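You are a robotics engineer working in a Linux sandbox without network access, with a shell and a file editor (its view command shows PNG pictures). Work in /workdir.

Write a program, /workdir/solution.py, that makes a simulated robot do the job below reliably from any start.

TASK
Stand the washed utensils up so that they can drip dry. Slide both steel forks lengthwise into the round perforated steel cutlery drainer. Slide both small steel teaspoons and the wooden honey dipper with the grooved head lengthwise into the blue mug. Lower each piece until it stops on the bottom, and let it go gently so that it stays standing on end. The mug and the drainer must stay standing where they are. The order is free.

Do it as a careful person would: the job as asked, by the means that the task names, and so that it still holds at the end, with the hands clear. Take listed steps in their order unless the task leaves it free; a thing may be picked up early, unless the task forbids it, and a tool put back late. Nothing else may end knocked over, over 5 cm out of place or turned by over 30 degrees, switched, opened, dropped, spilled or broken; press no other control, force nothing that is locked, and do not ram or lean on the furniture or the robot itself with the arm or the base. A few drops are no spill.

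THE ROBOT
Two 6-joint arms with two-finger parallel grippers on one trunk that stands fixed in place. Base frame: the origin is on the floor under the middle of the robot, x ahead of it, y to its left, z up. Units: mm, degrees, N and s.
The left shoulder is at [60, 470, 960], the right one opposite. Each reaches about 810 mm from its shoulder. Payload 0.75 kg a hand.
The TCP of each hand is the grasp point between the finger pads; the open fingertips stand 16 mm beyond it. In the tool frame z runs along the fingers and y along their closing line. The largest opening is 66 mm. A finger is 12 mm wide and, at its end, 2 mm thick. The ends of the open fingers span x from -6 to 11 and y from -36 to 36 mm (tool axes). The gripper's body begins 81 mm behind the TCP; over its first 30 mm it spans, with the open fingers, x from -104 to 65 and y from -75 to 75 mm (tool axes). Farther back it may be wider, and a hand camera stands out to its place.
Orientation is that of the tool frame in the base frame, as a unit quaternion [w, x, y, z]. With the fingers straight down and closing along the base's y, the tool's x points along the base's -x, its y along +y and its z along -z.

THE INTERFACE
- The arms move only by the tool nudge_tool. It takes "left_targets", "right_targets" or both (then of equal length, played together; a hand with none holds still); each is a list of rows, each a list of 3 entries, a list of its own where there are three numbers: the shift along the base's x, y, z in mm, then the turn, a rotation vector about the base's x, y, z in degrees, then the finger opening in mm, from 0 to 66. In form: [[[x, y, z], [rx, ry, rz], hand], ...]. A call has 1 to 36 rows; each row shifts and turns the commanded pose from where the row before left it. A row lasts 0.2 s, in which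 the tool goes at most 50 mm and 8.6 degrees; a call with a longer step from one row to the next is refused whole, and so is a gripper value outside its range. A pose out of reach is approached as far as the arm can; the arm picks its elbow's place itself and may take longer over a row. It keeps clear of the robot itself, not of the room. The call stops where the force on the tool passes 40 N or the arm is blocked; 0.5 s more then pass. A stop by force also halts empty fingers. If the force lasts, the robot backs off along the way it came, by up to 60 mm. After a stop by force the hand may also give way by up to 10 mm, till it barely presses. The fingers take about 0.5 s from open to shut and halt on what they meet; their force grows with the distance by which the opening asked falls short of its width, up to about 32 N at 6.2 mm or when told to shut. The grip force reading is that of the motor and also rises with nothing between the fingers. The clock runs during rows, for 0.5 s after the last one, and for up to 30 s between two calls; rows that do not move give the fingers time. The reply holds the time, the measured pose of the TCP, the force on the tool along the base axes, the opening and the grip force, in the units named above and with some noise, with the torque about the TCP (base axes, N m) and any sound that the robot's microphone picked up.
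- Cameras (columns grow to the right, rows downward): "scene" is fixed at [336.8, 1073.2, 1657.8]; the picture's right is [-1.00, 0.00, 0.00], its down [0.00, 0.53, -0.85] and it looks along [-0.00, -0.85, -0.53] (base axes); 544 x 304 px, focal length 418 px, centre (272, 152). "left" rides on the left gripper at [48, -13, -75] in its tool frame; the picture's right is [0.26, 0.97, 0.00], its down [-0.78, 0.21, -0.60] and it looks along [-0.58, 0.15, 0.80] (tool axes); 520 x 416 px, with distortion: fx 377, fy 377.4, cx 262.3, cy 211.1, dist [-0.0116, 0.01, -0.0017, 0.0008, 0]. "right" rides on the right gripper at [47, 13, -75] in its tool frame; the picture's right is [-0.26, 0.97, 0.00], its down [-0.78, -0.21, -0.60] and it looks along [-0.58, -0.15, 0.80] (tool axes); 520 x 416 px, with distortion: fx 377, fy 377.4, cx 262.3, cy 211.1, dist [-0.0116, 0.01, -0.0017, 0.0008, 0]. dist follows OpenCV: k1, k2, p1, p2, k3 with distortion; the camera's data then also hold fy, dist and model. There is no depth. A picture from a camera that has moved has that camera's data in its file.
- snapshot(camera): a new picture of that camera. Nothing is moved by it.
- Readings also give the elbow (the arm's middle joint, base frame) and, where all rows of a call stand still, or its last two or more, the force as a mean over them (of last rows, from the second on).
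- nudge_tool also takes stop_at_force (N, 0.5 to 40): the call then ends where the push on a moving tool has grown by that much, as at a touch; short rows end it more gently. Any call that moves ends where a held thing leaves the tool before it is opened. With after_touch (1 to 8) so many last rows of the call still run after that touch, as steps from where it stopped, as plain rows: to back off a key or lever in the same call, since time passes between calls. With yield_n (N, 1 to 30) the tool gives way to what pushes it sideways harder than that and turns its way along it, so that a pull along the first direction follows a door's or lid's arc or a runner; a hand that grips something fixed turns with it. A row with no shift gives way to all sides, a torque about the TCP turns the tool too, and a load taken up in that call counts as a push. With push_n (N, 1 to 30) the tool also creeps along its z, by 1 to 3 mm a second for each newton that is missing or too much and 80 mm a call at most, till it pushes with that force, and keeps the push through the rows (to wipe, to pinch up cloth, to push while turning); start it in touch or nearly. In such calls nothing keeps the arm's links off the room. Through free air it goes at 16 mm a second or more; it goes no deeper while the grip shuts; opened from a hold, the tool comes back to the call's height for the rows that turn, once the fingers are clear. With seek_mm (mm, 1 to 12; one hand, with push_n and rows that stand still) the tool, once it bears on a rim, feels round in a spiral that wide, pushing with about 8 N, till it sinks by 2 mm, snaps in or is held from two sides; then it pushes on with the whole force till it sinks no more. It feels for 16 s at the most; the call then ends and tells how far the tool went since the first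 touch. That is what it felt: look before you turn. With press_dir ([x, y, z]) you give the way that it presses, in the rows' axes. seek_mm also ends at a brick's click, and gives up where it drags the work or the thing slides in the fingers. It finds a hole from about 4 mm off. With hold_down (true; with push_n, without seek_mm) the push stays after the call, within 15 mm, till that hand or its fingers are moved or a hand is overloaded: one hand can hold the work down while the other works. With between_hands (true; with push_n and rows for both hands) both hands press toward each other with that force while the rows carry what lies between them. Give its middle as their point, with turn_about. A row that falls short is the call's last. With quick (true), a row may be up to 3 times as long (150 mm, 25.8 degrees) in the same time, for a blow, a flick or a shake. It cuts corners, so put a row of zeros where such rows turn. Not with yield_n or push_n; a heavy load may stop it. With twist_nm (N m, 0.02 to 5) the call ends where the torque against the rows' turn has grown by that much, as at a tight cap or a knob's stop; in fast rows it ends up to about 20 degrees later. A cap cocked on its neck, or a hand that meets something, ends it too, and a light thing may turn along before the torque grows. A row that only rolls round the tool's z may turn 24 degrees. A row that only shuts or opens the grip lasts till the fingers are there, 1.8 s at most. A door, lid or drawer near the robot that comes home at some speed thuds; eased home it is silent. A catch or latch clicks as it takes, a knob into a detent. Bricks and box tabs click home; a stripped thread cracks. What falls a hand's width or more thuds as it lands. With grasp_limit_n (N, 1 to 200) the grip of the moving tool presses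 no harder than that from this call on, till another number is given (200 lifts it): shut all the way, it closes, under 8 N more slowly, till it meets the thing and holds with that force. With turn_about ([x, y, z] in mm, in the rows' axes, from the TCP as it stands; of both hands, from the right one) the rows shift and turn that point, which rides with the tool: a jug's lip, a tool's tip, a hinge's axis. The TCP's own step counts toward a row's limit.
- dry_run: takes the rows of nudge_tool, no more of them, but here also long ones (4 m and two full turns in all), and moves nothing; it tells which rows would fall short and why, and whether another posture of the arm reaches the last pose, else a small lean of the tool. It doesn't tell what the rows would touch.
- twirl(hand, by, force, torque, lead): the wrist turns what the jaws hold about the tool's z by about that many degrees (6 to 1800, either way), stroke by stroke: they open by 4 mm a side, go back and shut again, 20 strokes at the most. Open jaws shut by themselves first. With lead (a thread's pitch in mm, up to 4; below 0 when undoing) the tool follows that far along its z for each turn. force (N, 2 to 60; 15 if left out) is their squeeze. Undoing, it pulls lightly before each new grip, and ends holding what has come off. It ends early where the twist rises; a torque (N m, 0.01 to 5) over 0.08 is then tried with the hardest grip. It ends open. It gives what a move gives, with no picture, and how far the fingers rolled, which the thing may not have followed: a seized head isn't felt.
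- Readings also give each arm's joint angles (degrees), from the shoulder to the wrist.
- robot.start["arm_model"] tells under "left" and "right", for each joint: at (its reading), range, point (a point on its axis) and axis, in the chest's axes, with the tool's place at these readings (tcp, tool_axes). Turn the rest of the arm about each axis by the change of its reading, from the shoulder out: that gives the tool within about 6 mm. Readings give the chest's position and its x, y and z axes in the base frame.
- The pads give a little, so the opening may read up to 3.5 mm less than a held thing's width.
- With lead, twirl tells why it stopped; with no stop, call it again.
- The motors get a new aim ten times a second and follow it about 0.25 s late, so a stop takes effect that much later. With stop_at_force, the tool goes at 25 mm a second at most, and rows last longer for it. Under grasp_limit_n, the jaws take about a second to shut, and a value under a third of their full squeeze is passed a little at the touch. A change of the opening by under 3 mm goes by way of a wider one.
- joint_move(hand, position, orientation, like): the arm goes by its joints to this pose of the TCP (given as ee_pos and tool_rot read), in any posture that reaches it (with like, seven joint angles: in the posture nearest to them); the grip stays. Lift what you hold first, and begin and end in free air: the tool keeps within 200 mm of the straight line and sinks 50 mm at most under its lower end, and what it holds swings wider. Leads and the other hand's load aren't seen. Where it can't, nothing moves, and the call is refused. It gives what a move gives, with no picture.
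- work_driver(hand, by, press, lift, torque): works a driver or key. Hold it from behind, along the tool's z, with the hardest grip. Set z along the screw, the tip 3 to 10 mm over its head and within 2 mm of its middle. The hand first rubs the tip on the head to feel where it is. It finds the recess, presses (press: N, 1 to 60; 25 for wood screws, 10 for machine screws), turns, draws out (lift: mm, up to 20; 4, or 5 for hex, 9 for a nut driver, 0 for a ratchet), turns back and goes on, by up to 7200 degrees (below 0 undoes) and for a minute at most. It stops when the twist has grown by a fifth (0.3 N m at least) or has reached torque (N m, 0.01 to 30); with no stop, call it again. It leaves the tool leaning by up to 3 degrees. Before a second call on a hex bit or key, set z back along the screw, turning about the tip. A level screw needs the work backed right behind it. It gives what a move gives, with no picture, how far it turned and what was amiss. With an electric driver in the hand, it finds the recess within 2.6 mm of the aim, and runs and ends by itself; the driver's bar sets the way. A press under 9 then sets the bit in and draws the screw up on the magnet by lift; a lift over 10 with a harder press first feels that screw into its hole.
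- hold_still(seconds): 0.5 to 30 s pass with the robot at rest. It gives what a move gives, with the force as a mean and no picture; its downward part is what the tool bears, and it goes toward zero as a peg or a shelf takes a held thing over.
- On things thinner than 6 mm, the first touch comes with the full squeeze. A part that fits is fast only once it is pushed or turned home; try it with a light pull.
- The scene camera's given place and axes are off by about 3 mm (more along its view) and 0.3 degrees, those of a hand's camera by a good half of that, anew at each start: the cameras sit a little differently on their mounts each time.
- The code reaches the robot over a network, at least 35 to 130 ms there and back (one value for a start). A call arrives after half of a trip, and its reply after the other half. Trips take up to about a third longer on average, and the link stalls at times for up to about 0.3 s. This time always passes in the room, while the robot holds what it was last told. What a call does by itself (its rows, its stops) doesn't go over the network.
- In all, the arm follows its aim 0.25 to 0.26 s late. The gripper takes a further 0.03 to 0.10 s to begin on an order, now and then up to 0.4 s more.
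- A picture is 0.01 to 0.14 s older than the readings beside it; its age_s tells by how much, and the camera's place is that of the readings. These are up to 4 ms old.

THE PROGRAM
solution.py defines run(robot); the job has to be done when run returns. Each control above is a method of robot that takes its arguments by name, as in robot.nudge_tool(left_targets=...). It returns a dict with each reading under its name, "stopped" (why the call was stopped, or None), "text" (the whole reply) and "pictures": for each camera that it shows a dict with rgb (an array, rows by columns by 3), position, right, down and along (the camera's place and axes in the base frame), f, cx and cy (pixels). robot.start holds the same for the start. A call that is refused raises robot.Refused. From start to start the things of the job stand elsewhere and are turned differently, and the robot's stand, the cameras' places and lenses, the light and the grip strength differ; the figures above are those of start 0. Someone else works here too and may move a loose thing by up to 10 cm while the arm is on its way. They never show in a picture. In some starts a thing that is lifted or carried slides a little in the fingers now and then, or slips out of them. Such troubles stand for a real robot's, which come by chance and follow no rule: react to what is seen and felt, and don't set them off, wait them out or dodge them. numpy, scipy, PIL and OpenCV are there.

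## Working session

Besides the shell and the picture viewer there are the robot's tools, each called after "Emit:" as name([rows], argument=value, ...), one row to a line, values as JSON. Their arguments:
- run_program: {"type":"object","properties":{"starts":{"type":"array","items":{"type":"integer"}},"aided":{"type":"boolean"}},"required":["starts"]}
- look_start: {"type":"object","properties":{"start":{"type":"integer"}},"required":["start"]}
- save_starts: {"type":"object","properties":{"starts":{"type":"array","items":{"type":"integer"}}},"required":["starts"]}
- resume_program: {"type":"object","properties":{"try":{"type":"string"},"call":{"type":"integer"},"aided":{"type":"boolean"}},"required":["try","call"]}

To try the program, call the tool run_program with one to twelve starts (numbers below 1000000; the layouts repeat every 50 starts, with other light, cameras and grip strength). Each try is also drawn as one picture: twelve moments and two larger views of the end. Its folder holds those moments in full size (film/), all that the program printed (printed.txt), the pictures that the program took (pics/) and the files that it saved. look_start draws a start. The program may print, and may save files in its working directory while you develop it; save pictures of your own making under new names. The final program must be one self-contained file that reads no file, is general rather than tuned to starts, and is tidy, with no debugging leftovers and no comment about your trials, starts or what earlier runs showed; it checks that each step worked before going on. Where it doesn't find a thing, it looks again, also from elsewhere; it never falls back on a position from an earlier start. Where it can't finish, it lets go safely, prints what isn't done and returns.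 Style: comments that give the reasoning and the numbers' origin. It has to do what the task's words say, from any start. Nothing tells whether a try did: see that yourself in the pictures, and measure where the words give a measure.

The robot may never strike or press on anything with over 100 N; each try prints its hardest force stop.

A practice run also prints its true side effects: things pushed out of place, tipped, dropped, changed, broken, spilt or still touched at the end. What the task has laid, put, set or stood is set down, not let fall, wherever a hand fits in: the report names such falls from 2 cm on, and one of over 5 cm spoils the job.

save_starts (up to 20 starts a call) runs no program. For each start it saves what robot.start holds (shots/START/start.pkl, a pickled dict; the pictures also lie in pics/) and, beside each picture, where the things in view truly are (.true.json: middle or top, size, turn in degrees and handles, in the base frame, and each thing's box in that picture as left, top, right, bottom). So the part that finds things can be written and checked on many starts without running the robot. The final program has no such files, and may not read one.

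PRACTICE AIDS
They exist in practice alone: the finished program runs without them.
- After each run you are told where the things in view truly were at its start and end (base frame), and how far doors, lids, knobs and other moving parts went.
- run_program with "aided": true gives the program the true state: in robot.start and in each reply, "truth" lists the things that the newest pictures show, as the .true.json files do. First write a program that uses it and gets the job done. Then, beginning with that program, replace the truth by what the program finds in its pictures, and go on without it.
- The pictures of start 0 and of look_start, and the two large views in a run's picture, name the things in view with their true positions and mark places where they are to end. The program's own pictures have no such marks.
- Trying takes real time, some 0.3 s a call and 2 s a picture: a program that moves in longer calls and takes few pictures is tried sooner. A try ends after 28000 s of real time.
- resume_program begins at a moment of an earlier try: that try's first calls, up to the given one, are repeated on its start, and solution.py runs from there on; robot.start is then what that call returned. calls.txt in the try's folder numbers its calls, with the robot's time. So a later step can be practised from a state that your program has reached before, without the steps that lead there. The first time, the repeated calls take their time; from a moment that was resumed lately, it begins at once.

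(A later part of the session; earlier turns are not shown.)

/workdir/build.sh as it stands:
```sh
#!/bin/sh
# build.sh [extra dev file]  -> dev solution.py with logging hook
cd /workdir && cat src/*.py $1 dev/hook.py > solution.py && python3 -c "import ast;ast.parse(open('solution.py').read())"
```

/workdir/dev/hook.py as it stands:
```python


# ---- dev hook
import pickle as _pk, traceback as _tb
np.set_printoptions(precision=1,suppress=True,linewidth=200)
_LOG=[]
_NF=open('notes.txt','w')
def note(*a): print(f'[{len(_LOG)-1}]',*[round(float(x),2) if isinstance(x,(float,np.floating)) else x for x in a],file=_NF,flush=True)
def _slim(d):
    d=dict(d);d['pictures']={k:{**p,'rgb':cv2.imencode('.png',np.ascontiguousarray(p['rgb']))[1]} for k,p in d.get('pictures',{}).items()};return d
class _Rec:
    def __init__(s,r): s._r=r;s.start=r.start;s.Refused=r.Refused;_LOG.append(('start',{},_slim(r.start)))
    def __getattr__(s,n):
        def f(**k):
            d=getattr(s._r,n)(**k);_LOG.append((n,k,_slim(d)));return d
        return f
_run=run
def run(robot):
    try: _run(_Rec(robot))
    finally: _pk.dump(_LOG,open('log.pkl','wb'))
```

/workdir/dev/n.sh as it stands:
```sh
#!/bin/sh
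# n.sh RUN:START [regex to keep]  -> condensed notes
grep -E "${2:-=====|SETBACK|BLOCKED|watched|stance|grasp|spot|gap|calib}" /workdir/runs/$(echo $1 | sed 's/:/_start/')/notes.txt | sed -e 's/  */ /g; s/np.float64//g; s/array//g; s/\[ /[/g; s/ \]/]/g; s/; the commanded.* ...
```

Emit:
run_program(starts=[119,121,122,124,125,126,127,128])

```text
start 119: the program ran to its end; ended at 824 s after 460 calls; force stops 0; side effects: none; picture: runs/032_start119/film.png
truly, at the start (base frame, mm): fork middle [338.0, -311.0, 911.0], turned -83.0 degrees; cutlery drainer top [610.0, -228.0, 903.0], turned -90.0 degrees; fork middle [405.0, -330.0, 911.0], turned -90.0 degrees; teaspoon middle [359.0, 39.0, 907.0], turned -155.0 degrees; small spoon middle [409.0, 184.0, 902.0], turned 0.0 degrees; honey dipper middle [469.0, -278.0, 909.0], turned 0.0 degrees; mug middle [364.0, -132.0, 947.0], turned -2.0 degrees; black plate middle [519.0, -29.0, 1168.0], turned -80.0 degrees; drinking glass middle [555.0, -103.0, 1034.0], turned -89.0 degrees; drinking glass middle [591.0, 63.0, 1034.0], turned -10.0 degrees; deep bowl middle [620.0, -12.0, 1158.0], turned -77.0 degrees; dish cloth middle [617.0, -364.0, 910.0], its own corners [[516.0, -320.0, 903.0], [524.0, -418.0, 912.0], [714.0, -380.0, 919.0], [712.0, -334.0, 903.0]], 39% lying open; cutlery drainer middle [610.0, -229.0, 967.0], turned -72.0 degrees; drinking glass middle [623.0, -91.0, 1034.0], turned -69.0 degrees; bamboo dish rack middle [651.0, -6.0, 1021.0], turned -80.0 degrees; nylon fork middle [699.0, -214.0, 998.0], turned -21.0 degrees
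truly, at the end (base frame, mm): fork middle [606.0, -274.0, 1000.0], turned 84.0 degrees; cutlery drainer top [610.0, -228.0, 903.0], turned -90.0 degrees; fork middle [583.0, -260.0, 999.0], turned 60.0 degrees; teaspoon middle [372.0, -133.0, 973.0], turned 162.0 degrees; small spoon middle [341.0, -157.0, 973.0], turned -20.0 degrees; honey dipper middle [353.0, -103.0, 984.0], turned -75.0 degrees; mug middle [364.0, -132.0, 947.0], turned -2.0 degrees; dish cloth middle [616.0, -364.0, 910.0], its own corners [[516.0, -320.0, 903.0], [524.0, -418.0, 912.0], [714.0, -380.0, 919.0], [712.0, -334.0, 903.0]], 39% lying open; drinking glass middle [555.0, -103.0, 1034.0], turned -89.0 degrees; cutlery drainer middle [610.0, -229.0, 967.0], turned -72.0 degrees; black plate middle [519.0, -29.0, 1168.0], turned -80.0 degrees; drinking glass middle [591.0, 63.0, 1034.0], turned -10.0 degrees
A fork was set down in the drainer, but does not show plainly there.
All five pieces were stood up.

start 121: the program ran to its end; ended at 920 s after 443 calls; force stops 0; side effects: none; picture: runs/032_start121/film.png
truly, at the start (base frame, mm): fork middle [345.0, -330.0, 911.0], turned -90.0 degrees; fork middle [414.0, -335.0, 911.0], turned 93.0 degrees; teaspoon middle [332.0, 130.0, 907.0], turned 77.0 degrees; mug top [367.0, -117.0, 907.0], turned 121.0 degrees; small spoon middle [409.0, 184.0, 902.0], turned 0.0 degrees; honey dipper middle [469.0, -278.0, 909.0], turned 0.0 degrees; mug middle [358.0, -102.0, 947.0], turned 121.0 degrees; black plate middle [519.0, -29.0, 1168.0], turned -80.0 degrees; drinking glass middle [591.0, 63.0, 1034.0], turned -10.0 degrees; drinking glass middle [555.0, -103.0, 1034.0], turned -89.0 degrees;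 deep bowl middle [620.0, -12.0, 1158.0], turned -77.0 degrees; cutlery drainer middle [610.0, -229.0, 967.0], turned -72.0 degrees; drinking glass middle [623.0, -91.0, 1034.0], turned -69.0 degrees; dish cloth middle [617.0, -364.0, 910.0], its own corners [[516.0, -320.0, 903.0], [524.0, -418.0, 912.0], [714.0, -380.0, 919.0], [712.0, -334.0, 903.0]], 39% lying open; bamboo dish rack middle [651.0, -6.0, 1021.0], turned -80.0 degrees; nylon fork middle [699.0, -214.0, 998.0], turned -21.0 degrees
truly, at the end (base frame, mm): fork middle [642.0, -222.0, 994.0], turned -162.0 degrees; fork middle [563.0, -226.0, 1001.0], turned -1.0 degrees; teaspoon middle [382.0, -133.0, 971.0], turned 118.0 degrees; mug top [367.0, -117.0, 907.0], turned 122.0 degrees; small spoon middle [377.0, -143.0, 973.0], turned 19.0 degrees; honey dipper middle [353.0, -91.0, 985.0], turned -29.0 degrees; mug middle [358.0, -102.0, 947.0], turned 122.0 degrees; drinking glass middle [555.0, -103.0, 1034.0], turned -89.0 degrees; dish cloth middle [617.0, -364.0, 910.0], its own corners [[516.0, -320.0, 903.0], [524.0, -417.0, 912.0], [714.0, -380.0, 919.0], [712.0, -334.0, 903.0]], 39% lying open; cutlery drainer middle [610.0, -229.0, 967.0], turned -72.0 degrees; drinking glass middle [591.0, 63.0, 1034.0], turned -10.0 degrees; black plate middle [519.0, -29.0, 1168.0], turned -80.0 degrees
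All five pieces were stood up.

start 122: the program ran to its end; ended at 802 s after 424 calls; force stops 0; side effects: none; picture: runs/032_start122/film.png
truly, at the start (base frame, mm): fork middle [290.0, -291.0, 911.0], turned -65.0 degrees; fork middle [382.0, -325.0, 911.0], turned 91.0 degrees; teaspoon middle [301.0, 82.0, 907.0], turned -177.0 degrees; small spoon middle [359.0, 184.0, 902.0], turned 0.0 degrees; honey dipper middle [419.0, -278.0, 909.0], turned 0.0 degrees; mug middle [316.0, -92.0, 947.0], turned 30.0 degrees; cutlery drainer middle [560.0, -229.0, 967.0], turned -72.0 degrees; drinking glass middle [505.0, -103.0, 1034.0], turned -89.0 degrees; dish cloth middle [567.0, -364.0, 910.0], its own corners [[466.0, -320.0, 903.0], [474.0, -418.0, 912.0], [664.0, -380.0, 919.0], [662.0, -334.0, 903.0]], 39% lying open; black plate middle [469.0, -29.0, 1168.0], turned -80.0 degrees; nylon fork middle [649.0, -214.0, 998.0], turned -21.0 degrees; drinking glass middle [573.0, -91.0, 1034.0], turned -69.0 degrees; utensil pot middle [659.0, -188.0, 963.0], turned -90.0 degrees; deep nylon spoon middle [687.0, -198.0, 1021.0], turned -61.0 degrees; sponge middle [705.0, -314.0, 962.0]; drinking glass middle [642.0, -79.0, 1034.0], turned -51.0 degrees
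truly, at the end (base frame, mm): fork middle [560.0, -270.0, 998.0], turned 95.0 degrees; fork middle [518.0, -223.0, 999.0], turned -1.0 degrees; teaspoon middle [327.0, -100.0, 974.0], turned 166.0 degrees; small spoon middle [296.0, -129.0, 974.0], turned -5.0 degrees; honey dipper middle [288.0, -75.0, 986.0], turned -58.0 degrees; dish cloth middle [567.0, -364.0, 910.0], its own corners [[466.0, -320.0, 903.0], [474.0, -418.0, 912.0], [664.0, -380.0, 919.0], [662.0, -334.0, 903.0]], 39% lying open; mug middle [315.0, -92.0, 947.0], turned 30.0 degrees; cutlery drainer middle [560.0, -229.0, 967.0], turned -72.0 degrees; drinking glass middle [505.0, -103.0, 1034.0], turned -89.0 degrees; drinking glass middle [541.0, 63.0, 1034.0], turned -10.0 degrees; black plate middle [469.0, -29.0, 1168.0], turned -80.0 degrees; nylon fork middle [649.0, -214.0, 998.0], turned -21.0 degrees; drinking glass middle [573.0, -91.0, 1034.0], turned -69.0 degrees
All five pieces were stood up.

start 124: the program ran to its end; ended at 1062 s after 603 calls; force stops 0; side effects: none; picture: runs/032_start124/film.png
truly, at the start (base frame, mm): fork middle [395.0, -330.0, 911.0], turned -90.0 degrees; fork middle [459.0, -356.0, 911.0], turned -101.0 degrees; teaspoon middle [390.0, 159.0, 907.0], turned 88.0 degrees; small spoon middle [459.0, 184.0, 902.0], turned 0.0 degrees; honey dipper middle [519.0, -278.0, 909.0], turned 0.0 degrees; mug middle [420.0, -52.0, 947.0], turned -23.0 degrees; cutlery drainer middle [619.0, -249.0, 967.0], turned 89.0 degrees; drinking glass middle [605.0, -103.0, 1034.0], turned -89.0 degrees; black plate middle [569.0, -29.0, 1168.0], turned -80.0 degrees; dish cloth middle [667.0, -364.0, 910.0], its own corners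 [[566.0, -320.0, 903.0], [574.0, -418.0, 912.0], [764.0, -380.0, 919.0], [762.0, -334.0, 903.0]], 39% lying open; drinking glass middle [673.0, -91.0, 1034.0], turned -69.0 degrees; drinking glass middle [641.0, 63.0, 1034.0], turned -10.0 degrees; nylon fork middle [749.0, -214.0, 998.0], turned -21.0 degrees; deep bowl middle [670.0, -12.0, 1158.0], turned -77.0 degrees; utensil pot middle [759.0, -188.0, 963.0], turned -90.0 degrees; deep nylon spoon middle [787.0, -198.0, 1021.0], turned -61.0 degrees
truly, at the end (base frame, mm): fork middle [581.0, -268.0, 999.0], turned 35.0 degrees; fork middle [601.0, -291.0, 1000.0], turned 73.0 degrees; teaspoon middle [403.0, -70.0, 973.0], turned 100.0 degrees; mug top [403.0, -45.0, 907.0], turned -23.0 degrees; small spoon middle [381.0, -55.0, 970.0], turned -56.0 degrees; honey dipper middle [423.0, -24.0, 985.0], turned -27.0 degrees; cutlery drainer middle [619.0, -249.0, 967.0], turned 89.0 degrees; mug middle [419.0, -52.0, 947.0], turned -23.0 degrees; drinking glass middle [605.0, -103.0, 1034.0], turned -89.0 degrees
Setback: the fork is not seen to be held as it was gripped.
Setback: the fork is no longer where it was seen.
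A teaspoon was set down in the mug, but does not show plainly there.
All five pieces were stood up.

start 125: the program ran to its end; ended at 756 s after 416 calls; force stops 0; side effects: none; picture: runs/032_start125/film.png
truly, at the start (base frame, mm): fork middle [295.0, -330.0, 911.0], turned -90.0 degrees; fork middle [351.0, -355.0, 911.0], turned -99.0 degrees; teaspoon middle [303.0, 102.0, 907.0], turned 86.0 degrees; small spoon middle [359.0, 184.0, 902.0], turned 0.0 degrees; honey dipper middle [419.0, -278.0, 909.0], turned 0.0 degrees; mug middle [322.0, -113.0, 947.0], turned 33.0 degrees; drinking glass middle [505.0, -103.0, 1034.0], turned -89.0 degrees; black plate middle [469.0, -29.0, 1168.0], turned -80.0 degrees; cutlery drainer middle [524.0, -247.0, 967.0], turned 176.0 degrees; drinking glass middle [573.0, -91.0, 1034.0], turned -69.0 degrees; dish cloth middle [567.0, -364.0, 910.0], its own corners [[466.0, -320.0, 903.0], [474.0, -418.0, 912.0], [664.0, -380.0, 919.0], [662.0, -334.0, 903.0]], 39% lying open; nylon fork middle [649.0, -214.0, 998.0], turned -21.0 degrees; deep bowl middle [570.0, -12.0, 1158.0], turned -77.0 degrees; deep nylon spoon middle [687.0, -198.0, 1021.0], turned -61.0 degrees; flowered plate middle [617.0, -3.0, 1183.0], turned -77.0 degrees; utensil pot middle [659.0, -188.0, 963.0], turned -90.0 degrees
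truly, at the end (base frame, mm): fork middle [525.0, -291.0, 1000.0], turned 95.0 degrees; cutlery drainer top [525.0, -247.0, 903.0], turned 158.0 degrees; fork middle [486.0, -270.0, 1000.0], turned 46.0 degrees; teaspoon middle [293.0, -142.0, 972.0], turned 76.0 degrees; small spoon middle [299.0, -151.0, 974.0], turned -10.0 degrees; honey dipper middle [329.0, -104.0, 985.0], turned 6.0 degrees; cutlery drainer middle [524.0, -247.0, 967.0], turned 176.0 degrees; mug middle [322.0, -113.0, 947.0], turned 33.0 degrees; dish cloth middle [566.0, -364.0, 910.0], its own corners [[466.0, -320.0, 903.0], [474.0, -418.0, 912.0], [664.0, -380.0, 919.0], [662.0, -334.0, 903.0]], 39% lying open; drinking glass middle [505.0, -103.0, 1034.0], turned -89.0 degrees; drinking glass middle [541.0, 63.0, 1034.0], turned -10.0 degrees; black plate middle [469.0, -29.0, 1168.0], turned -80.0 degrees; nylon fork middle [649.0, -214.0, 998.0], turned -21.0 degrees; drinking glass middle [573.0, -91.0, 1034.0], turned -69.0 degrees
truly, parts that move: pan cupboard door turns from 0 (shut) to 92 (open) degrees: 0 at the start, 0 to 0 on the way, 0 at the end
All five pieces were stood up.

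start 126: the program ran to its end; ended at 865 s after 461 calls; force stops 0; side effects: none; picture: runs/032_start126/film.png
truly, at the start (base frame, mm): fork middle [362.0, -266.0, 911.0], turned -95.0 degrees; fork middle [421.0, -288.0, 911.0], turned 91.0 degrees; teaspoon middle [340.0, 160.0, 907.0], turned -90.0 degrees; small spoon middle [409.0, 234.0, 902.0], turned 0.0 degrees; honey dipper middle [469.0, -228.0, 909.0], turned 0.0 degrees; mug middle [354.0, -79.0, 947.0], turned 132.0 degrees; black plate middle [519.0, 21.0, 1168.0], turned -80.0 degrees; drinking glass middle [555.0, -53.0, 1034.0], turned -89.0 degrees; drinking glass middle [591.0, 113.0, 1034.0], turned -10.0 degrees; deep bowl middle [620.0, 38.0, 1158.0], turned -77.0 degrees; drinking glass middle [623.0, -41.0, 1034.0], turned -69.0 degrees; cutlery drainer middle [610.0, -179.0, 967.0], turned -72.0 degrees; bamboo dish rack middle [651.0, 44.0, 1021.0], turned -80.0 degrees; flowered plate middle [667.0, 47.0, 1183.0], turned -77.0 degrees; dish cloth middle [617.0, -314.0, 910.0], its own corners [[516.0, -270.0, 903.0], [524.0, -367.0, 912.0], [714.0, -330.0, 919.0], [712.0, -284.0, 903.0]], 39% lying open; nylon fork middle [700.0, -164.0, 998.0], turned -21.0 degrees
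truly, at the end (base frame, mm): fork middle [604.0, -221.0, 999.0], turned 83.0 degrees; fork middle [565.0, -176.0, 1000.0], turned -1.0 degrees; teaspoon middle [366.0, -120.0, 975.0], turned 84.0 degrees; mug top [366.0, -92.0, 907.0], turned 132.0 degrees; small spoon middle [377.0, -100.0, 963.0], turned 29.0 degrees; honey dipper middle [337.0, -87.0, 985.0], turned -30.0 degrees; mug middle [354.0, -79.0, 947.0], turned 132.0 degrees; black plate middle [519.0, 21.0, 1168.0], turned -80.0 degrees; drinking glass middle [591.0, 113.0, 1034.0], turned -10.0 degrees; dish cloth middle [617.0, -314.0, 910.0], its own corners [[516.0, -270.0, 903.0], [524.0, -367.0, 912.0], [714.0, -330.0, 919.0], [712.0, -284.0, 903.0]], 39% lying open; cutlery drainer middle [610.0, -179.0, 967.0], turned -72.0 degrees
A fork was set down in the drainer, but does not show plainly there.
All five pieces were stood up.

start 127: the program ran to its end; ended at 713 s after 381 calls; force stops 0; side effects: none; picture: runs/032_start127/film.png
truly, at the start (base frame, mm): fork middle [395.0, -280.0, 911.0], turned -90.0 degrees; fork middle [449.0, -249.0, 911.0], turned -88.0 degrees; teaspoon middle [394.0, 143.0, 907.0], turned -89.0 degrees; small spoon middle [459.0, 234.0, 902.0], turned 0.0 degrees; honey dipper middle [519.0, -228.0, 909.0], turned 0.0 degrees; mug middle [407.0, -53.0, 947.0], turned -39.0 degrees; black plate middle [569.0, 21.0, 1168.0], turned -80.0 degrees; drinking glass middle [605.0, -53.0, 1034.0], turned -89.0 degrees; drinking glass middle [641.0, 113.0, 1034.0], turned -10.0 degrees; deep bowl middle [670.0, 38.0, 1158.0], turned -77.0 degrees; drinking glass middle [673.0, -41.0, 1034.0], turned -69.0 degrees; bamboo dish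 rack middle [701.0, 44.0, 1021.0], turned -80.0 degrees; cutlery drainer middle [660.0, -179.0, 967.0], turned -72.0 degrees; flowered plate middle [717.0, 47.0, 1183.0], turned -77.0 degrees
truly, at the end (base frame, mm): fork middle [646.0, -220.0, 999.0], turned 72.0 degrees; fork middle [629.0, -205.0, 998.0], turned 49.0 degrees; teaspoon middle [417.0, -26.0, 976.0], turned -144.0 degrees; small spoon middle [396.0, -68.0, 973.0], turned -5.0 degrees; honey dipper middle [397.0, -13.0, 985.0], turned -63.0 degrees; black plate middle [569.0, 21.0, 1168.0], turned -80.0 degrees; mug middle [407.0, -53.0, 947.0], turned -39.0 degrees; drinking glass middle [641.0, 113.0, 1034.0], turned -10.0 degrees
All five pieces were stood up.

start 128: the program ran to its end; ended at 852 s after 462 calls; force stops 0; side effects: none; picture: runs/032_start128/film.png
truly, at the start (base frame, mm): fork middle [345.0, -280.0, 911.0], turned -90.0 degrees; cutlery drainer top [610.0, -178.0, 903.0], turned -90.0 degrees; fork middle [399.0, -234.0, 911.0], turned -94.0 degrees; teaspoon middle [333.0, 146.0, 907.0], turned -110.0 degrees; small spoon middle [409.0, 234.0, 902.0], turned 0.0 degrees; honey dipper middle [469.0, -228.0, 909.0], turned 0.0 degrees; mug middle [368.0, -56.0, 947.0], turned 164.0 degrees; black plate middle [519.0, 21.0, 1168.0], turned -80.0 degrees; drinking glass middle [555.0, -53.0, 1034.0], turned -89.0 degrees; drinking glass middle [591.0, 113.0, 1034.0], turned -10.0 degrees; cutlery drainer middle [610.0, -179.0, 967.0], turned -72.0 degrees; dish cloth middle [617.0, -314.0, 910.0], its own corners [[516.0, -270.0, 903.0], [524.0, -367.0, 912.0], [714.0, -330.0, 919.0], [712.0, -284.0, 903.0]], 39% lying open; deep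 bowl middle [620.0, 38.0, 1158.0], turned -77.0 degrees; drinking glass middle [623.0, -41.0, 1034.0], turned -69.0 degrees; bamboo dish rack middle [651.0, 44.0, 1021.0], turned -80.0 degrees; nylon fork middle [700.0, -164.0, 998.0], turned -21.0 degrees
truly, at the end (base frame, mm): fork middle [605.0, -222.0, 999.0], turned 81.0 degrees; fork middle [587.0, -170.0, 990.0], turned -21.0 degrees; teaspoon middle [412.0, -62.0, 974.0], turned 165.0 degrees; small spoon middle [375.0, -89.0, 975.0], turned -6.0 degrees; honey dipper middle [357.0, -52.0, 985.0], turned -65.0 degrees; black plate middle [519.0, 21.0, 1168.0], turned -80.0 degrees; drinking glass middle [591.0, 113.0, 1034.0], turned -10.0 degrees; mug middle [368.0, -56.0, 947.0], turned 164.0 degrees; dish cloth middle [617.0, -314.0, 910.0], its own corners [[516.0, -270.0, 903.0], [524.0, -367.0, 912.0], [714.0, -330.0, 919.0], [712.0, -284.0, 903.0]], 39% lying open; deep bowl middle [620.0, 38.0, 1158.0], turned -77.0 degrees; cutlery drainer middle [610.0, -179.0, 967.0], turned -72.0 degrees
Setback: the fork is no longer where it was seen.
All five pieces were stood up.
```

```bash
cd /workdir; cp solution.py /workdir/dev/final_032.py; ./build.sh
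```

```text
(no output)
```

Emit:
run_program(starts=[121,106,128,126], aided=true)

```text
start 121: the program ran to its end; ended at 760 s after 381 calls; force stops 0; side effects: none; picture: runs/033_start121/film.png
truly, at the start (base frame, mm): fork middle [345.0, -330.0, 911.0], turned -90.0 degrees; fork middle [414.0, -335.0, 911.0], turned 93.0 degrees; teaspoon middle [332.0, 130.0, 907.0], turned 77.0 degrees; mug top [367.0, -117.0, 907.0], turned 121.0 degrees; small spoon middle [409.0, 184.0, 902.0], turned 0.0 degrees; honey dipper middle [469.0, -278.0, 909.0], turned 0.0 degrees; mug middle [358.0, -102.0, 947.0], turned 121.0 degrees; black plate middle [519.0, -29.0, 1168.0], turned -80.0 degrees; drinking glass middle [591.0, 63.0, 1034.0], turned -10.0 degrees; drinking glass middle [555.0, -103.0, 1034.0], turned -89.0 degrees; deep bowl middle [620.0, -12.0, 1158.0], turned -77.0 degrees; cutlery drainer middle [610.0, -229.0, 967.0], turned -72.0 degrees; drinking glass middle [623.0, -91.0, 1034.0], turned -69.0 degrees; dish cloth middle [617.0, -364.0, 910.0], its own corners [[516.0, -320.0, 903.0], [524.0, -418.0, 912.0], [714.0, -380.0, 919.0], [712.0, -334.0, 903.0]], 39% lying open; bamboo dish rack middle [651.0, -6.0, 1021.0], turned -80.0 degrees; nylon fork middle [699.0, -214.0, 998.0], turned -21.0 degrees
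truly, at the end (base frame, mm): fork middle [605.0, -273.0, 999.0], turned 82.0 degrees; fork middle [567.0, -216.0, 1000.0], turned -2.0 degrees; teaspoon middle [380.0, -129.0, 969.0], turned 108.0 degrees; mug top [367.0, -117.0, 907.0], turned 122.0 degrees; small spoon middle [377.0, -143.0, 973.0], turned 20.0 degrees; honey dipper middle [342.0, -101.0, 985.0], turned -19.0 degrees; mug middle [358.0, -102.0, 947.0], turned 122.0 degrees; dish cloth middle [617.0, -364.0, 910.0], its own corners [[516.0, -320.0, 903.0], [524.0, -418.0, 912.0], [714.0, -380.0, 919.0], [712.0, -334.0, 903.0]], 39% lying open; drinking glass middle [555.0, -103.0, 1034.0], turned -89.0 degrees; cutlery drainer middle [610.0, -229.0, 967.0], turned -72.0 degrees; drinking glass middle [591.0, 63.0, 1034.0], turned -10.0 degrees; black plate middle [519.0, -29.0, 1168.0], turned -80.0 degrees
All five pieces were stood up.

start 106: the program ran to its end; ended at 847 s after 427 calls; force stops 0; side effects: none; picture: runs/033_start106/film.png
truly, at the start (base frame, mm): fork middle [289.0, -336.0, 911.0], turned -83.0 degrees; fork middle [355.0, -330.0, 911.0], turned -90.0 degrees; teaspoon middle [279.0, 157.0, 907.0], turned 88.0 degrees; small spoon middle [359.0, 184.0, 902.0], turned 0.0 degrees; honey dipper middle [419.0, -278.0, 909.0], turned 0.0 degrees; black plate middle [469.0, -29.0, 1168.0], turned -80.0 degrees; mug middle [347.0, -127.0, 947.0], turned 83.0 degrees; drinking glass middle [505.0, -103.0, 1034.0], turned -89.0 degrees; drinking glass middle [541.0, 63.0, 1034.0], turned -10.0 degrees; deep bowl middle [570.0, -12.0, 1158.0], turned -77.0 degrees; cutlery drainer middle [560.0, -229.0, 967.0], turned -72.0 degrees; drinking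 glass middle [573.0, -91.0, 1034.0], turned -69.0 degrees; bamboo dish rack middle [601.0, -6.0, 1021.0], turned -80.0 degrees; dish cloth middle [567.0, -364.0, 910.0], its own corners [[466.0, -320.0, 903.0], [474.0, -418.0, 912.0], [664.0, -380.0, 919.0], [662.0, -334.0, 903.0]], 39% lying open; flowered plate middle [617.0, -3.0, 1183.0], turned -77.0 degrees; nylon fork middle [649.0, -214.0, 998.0], turned -21.0 degrees
truly, at the end (base frame, mm): fork middle [567.0, -277.0, 1001.0], turned 98.0 degrees; fork middle [528.0, -263.0, 1001.0], turned 46.0 degrees; teaspoon middle [322.0, -148.0, 973.0], turned 14.0 degrees; small spoon middle [324.0, -161.0, 975.0], turned 4.0 degrees; honey dipper middle [344.0, -116.0, 985.0], turned 6.0 degrees; mug middle [347.0, -127.0, 947.0], turned 84.0 degrees; dish cloth middle [567.0, -364.0, 910.0], its own corners [[466.0, -320.0, 903.0], [474.0, -417.0, 912.0], [664.0, -380.0, 919.0], [662.0, -334.0, 903.0]], 39% lying open; cutlery drainer middle [560.0, -229.0, 967.0], turned -72.0 degrees; drinking glass middle [505.0, -103.0, 1034.0], turned -89.0 degrees; drinking glass middle [541.0, 63.0, 1034.0], turned -10.0 degrees; black plate middle [469.0, -29.0, 1168.0], turned -80.0 degrees; nylon fork middle [649.0, -214.0, 998.0], turned -21.0 degrees; drinking glass middle [573.0, -91.0, 1034.0], turned -69.0 degrees
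A fork was set down in the drainer, but does not show plainly there.
A teaspoon was set down in the mug, but does not show plainly there.
All five pieces were stood up.

start 128: the program ran to its end; ended at 862 s after 431 calls; force stops 0; side effects: none; picture: runs/033_start128/film.png
truly, at the start (base frame, mm): fork middle [345.0, -280.0, 911.0], turned -90.0 degrees; cutlery drainer top [610.0, -178.0, 903.0], turned -90.0 degrees; fork middle [399.0, -234.0, 911.0], turned -94.0 degrees; teaspoon middle [333.0, 146.0, 907.0], turned -110.0 degrees; small spoon middle [409.0, 234.0, 902.0], turned 0.0 degrees; honey dipper middle [469.0, -228.0, 909.0], turned 0.0 degrees; mug middle [368.0, -56.0, 947.0], turned 164.0 degrees; black plate middle [519.0, 21.0, 1168.0], turned -80.0 degrees; drinking glass middle [555.0, -53.0, 1034.0], turned -89.0 degrees; drinking glass middle [591.0, 113.0, 1034.0], turned -10.0 degrees; cutlery drainer middle [610.0, -179.0, 967.0], turned -72.0 degrees; dish cloth middle [617.0, -314.0, 910.0], its own corners [[516.0, -270.0, 903.0], [524.0, -367.0, 912.0], [714.0, -330.0, 919.0], [712.0, -284.0, 903.0]], 39% lying open; deep bowl middle [620.0, 38.0, 1158.0], turned -77.0 degrees; drinking glass middle [623.0, -41.0, 1034.0], turned -69.0 degrees; bamboo dish rack middle [651.0, 44.0, 1021.0], turned -80.0 degrees; nylon fork middle [700.0, -164.0, 998.0], turned -21.0 degrees
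truly, at the end (base frame, mm): fork middle [596.0, -219.0, 999.0], turned 83.0 degrees; fork middle [584.0, -155.0, 997.0], turned -21.0 degrees; teaspoon middle [412.0, -58.0, 975.0], turned 179.0 degrees; mug top [385.0, -61.0, 907.0], turned 164.0 degrees; small spoon middle [370.0, -84.0, 974.0], turned -4.0 degrees; honey dipper middle [358.0, -49.0, 985.0], turned -65.0 degrees; black plate middle [519.0, 21.0, 1168.0], turned -80.0 degrees; drinking glass middle [591.0, 113.0, 1034.0], turned -10.0 degrees; mug middle [368.0, -56.0, 947.0], turned 164.0 degrees; dish cloth middle [617.0, -314.0, 910.0], its own corners [[516.0, -270.0, 903.0], [524.0, -367.0, 912.0], [714.0, -330.0, 919.0], [712.0, -284.0, 903.0]], 39% lying open; cutlery drainer middle [610.0, -179.0, 967.0], turned -72.0 degrees
A fork was set down in the drainer, but does not show plainly there.
All five pieces were stood up.

start 126: the program ran to its end; ended at 948 s after 495 calls; force stops 0; side effects: none; picture: runs/033_start126/film.png
truly, at the start (base frame, mm): fork middle [362.0, -266.0, 911.0], turned -95.0 degrees; fork middle [421.0, -288.0, 911.0], turned 91.0 degrees; teaspoon middle [340.0, 160.0, 907.0], turned -90.0 degrees; small spoon middle [409.0, 234.0, 902.0], turned 0.0 degrees; honey dipper middle [469.0, -228.0, 909.0], turned 0.0 degrees; mug middle [354.0, -79.0, 947.0], turned 132.0 degrees; black plate middle [519.0, 21.0, 1168.0], turned -80.0 degrees; drinking glass middle [555.0, -53.0, 1034.0], turned -89.0 degrees; drinking glass middle [591.0, 113.0, 1034.0], turned -10.0 degrees; deep bowl middle [620.0, 38.0, 1158.0], turned -77.0 degrees; drinking glass middle [623.0, -41.0, 1034.0], turned -69.0 degrees; cutlery drainer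 middle [610.0, -179.0, 967.0], turned -72.0 degrees; bamboo dish rack middle [651.0, 44.0, 1021.0], turned -80.0 degrees; flowered plate middle [667.0, 47.0, 1183.0], turned -77.0 degrees; dish cloth middle [617.0, -314.0, 910.0], its own corners [[516.0, -270.0, 903.0], [524.0, -367.0, 912.0], [714.0, -330.0, 919.0], [712.0, -284.0, 903.0]], 39% lying open; nylon fork middle [700.0, -164.0, 998.0], turned -21.0 degrees
truly, at the end (base frame, mm): fork middle [641.0, -185.0, 994.0], turned 174.0 degrees; fork middle [566.0, -178.0, 1000.0], turned 0.0 degrees; teaspoon middle [379.0, -111.0, 972.0], turned 158.0 degrees; small spoon middle [392.0, -95.0, 975.0], turned 22.0 degrees; honey dipper middle [359.0, -63.0, 985.0], turned -19.0 degrees; mug middle [354.0, -79.0, 947.0], turned 132.0 degrees; black plate middle [519.0, 21.0, 1168.0], turned -80.0 degrees; drinking glass middle [591.0, 113.0, 1034.0], turned -10.0 degrees; dish cloth middle [617.0, -314.0, 910.0], its own corners [[516.0, -270.0, 903.0], [524.0, -367.0, 912.0], [714.0, -330.0, 919.0], [712.0, -284.0, 903.0]], 39% lying open; cutlery drainer middle [611.0, -179.0, 967.0], turned -72.0 degrees
A fork was set down in the drainer, but does not show plainly there.
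All five pieces were stood up.
```

```bash
cd /workdir && cp dev/final_032.py solution.py && md5sum solution.py dev/final_032.py && wc -l solution.py && python3 -m py_compile solution.py && grep -nE "open\(|pickle|truth|np\.load|imread|imwrite|savez" solution.py | head
```

```text
84214ac5c3d1c48e2ee2cf1eb300b3a0  solution.py
84214ac5c3d1c48e2ee2cf1eb300b3a0  dev/final_032.py
1734 solution.py
```

```bash
cd /workdir/dev && python3 relf.py 033 2>&1 | head -40; ./n.sh 033:126 'stance|watched|sink' | head -40
```

```text
033_start126 0 154 60 270 -16 19 [ -6.  -10.4   0. ] 32.96 452.53 3.59  t 95 +0:[11, 22, -6] t72
033_start128 1 177 48 90 16 15 [-10.6  -6.6   0. ] 31.36 -0.26 2.3 22.7 t 99 +0:[-5, 15, -4] t76
Counter({'180/9': 4, '180/12': 2})
[58] sink [10.3 7.4 5.4 2.5 1.2 1.2 1.4] [0.9 0.3 1.4] 6.07
[80] sink [10.1 7.5 5.3 2.7 0.5 0.1 0.1] [-1.8 -0.7 0.1] 4.97
[95] sink [10.6 8.7 5.3 3.5 0.7 -0.1 -0.1] [0.5 2.3 -0.1] 4.27
[109] stance -1 0 180 0 9 [-22.3 0. 0.] 29.05 513.56 14.92 35.89 4.24
[109] stance 1 84 180 0 12 [-1.6 -15.2 0.] 35.26 488.82 15.42 13.46 3.0
[110] stance 1.0 84 180 0 12 [-1.6 -15.2 0.] 35.26 488.82 15.42 13.46 2.63
[122] watched 2 [1.5 -1.3 -0.] 0.33 [10.6 -0. -32.3]
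[122] stance 1.0 60 270 -16 19 [-6. -10.4 0.] 32.96 452.53 3.76 33.15 19.05
[134] watched 2 [0.4 -0.6 -0.] 0.3 [0.4 -0. 0.2]
[134] stance 1.0 60 270 -16 19 [-6. -10.4 0.] 32.96 452.53 3.59 33.18 18.82
[150] sink [11.8 11.1 9.2 5.8 3.6 1. 1. 0.8] [-0.4 -2. 0.8] 6.48
[174] sink [11.2 8.6 6.3 3.1 1.1 1. 1.1] [-0. -0.3 1.1] 4.87
[188] stance -1 0 180 0 9 [-22.3 0. 0.] 29.05 18.04 13.83 36.13 1.61
[188] stance 1 48 180 0 9 [-14.9 -16.6 0.] 29.05 8.75 20.12 26.96 2.69
[189] stance -1.0 0 180 0 9 [-22.3 0. 0.] 29.05 18.04 13.83 36.13 0.91
[201] watched 2 [1.4 -3.2 0.] 0.23 [-2.6 -0. -0.6]
[201] stance -1.0 0 180 0 9 [-22.3 0. 0.] 29.05 18.04 12.24 36.47 0.61
[217] sink [11.8 8.7 6.6 3.1 1.3 -0.8 -1.1 -1.3] [0.3 -1.4 -1.3] 4.45
[249] sink [11.9 9.6 7.2 4.9 2.3 -0.3 -2.4 -2.4 -2.3] [0.9 1.2 -2.3] 5.84
[263] stance -1 -24 300 0 15 [0.8 -7.8 0.] 7.5 490.6 14.55 14.37 3.65
[263] stance 1 -96 0 0 12 [-1.3 -12.1 0.] 11.36 487.97 13.5 20.81 1.35
[264] stance -1.0 -24 300 0 15 [0.8 -7.8 0.] 7.5 490.6 14.55 14.37 2.9
[274] watched 2 [1.7 0.3 -0.] 0.44 [0.2 -0. -3.8]
[274] stance -1.0 -24 300 0 15 [0.8 -7.8 0.] 7.5 490.6 12.5 16.9 2.48
[281] stance -1.0 -24 270 -16 15 [-9.3 -1.9 0.] 7.36 503.38 10.33 28.86 5.51
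[291] watched 2 [0.9 0.7 -0.] 0.48 [0.6 -0. -0.2]
[291] stance -1.0 -24 270 -16 15 [-9.3 -1.9 0.] 7.36 503.38 9.72 28.71 5.55
[308] sink [9.7 7.2 4.9 3.1 0.7 -1.7 -3.5 -3.7 -3.9] [-2.1 1.2 -3.9] 6.43
[331] sink [10.6 7.7 5. 2.5 -0.9 -1.8 -1.9] [-0.2 1.9 -1.9] 2.58
[344] stance -1 -24 270 -16 15 [-9.8 -3. 0.] 6.67 1.51 7.85 28.14 9.93
[344] stance 1 -84 0 -8 12 [-3.1 -8.1 0.] 12.16 -2.78 8.84 18.84 9.97
[345] stance 1.0 -84 0 -8 12 [-3.1 -8.1 0.] 12.16 -2.78 8.84 18.84 9.67
[357] watched 2 [-1.9 0.1 -0.] 0.2 [4.3 0. -8.6]
[357] stance 1.0 -72 60 16 15 [7.3 6.3 0.] 6.44 -2.33 7.31 10.04 14.26
[374] sink [12.5 10.2 8. 4.6 2.2 -0.1 -3. -3.5 -3.6] [-2.3 -1. -3.6] 3.84
[404] sink [11.8 8.6 5.4 3.8 1.7 0.4 0.3 0.3] [-0. 0. 0.3] 6.08
[419] stance -1 36 30 0 9 [5.3 11.8 0.] 6.98 6.78 16.69 26.6 1.48
[419] stance 1 84 30 0 9 [-5.3 11.8 0.] 6.98 9.77 19.18 24.31 1.37
[420] stance 1.0 84 30 0 9 [-5.3 11.8 0.] 6.98 9.77 19.18 24.31 0.71
[432] watched 2 [1.4 -0.1 0.] 0.42 [-0.5 -0. -6.7]
```

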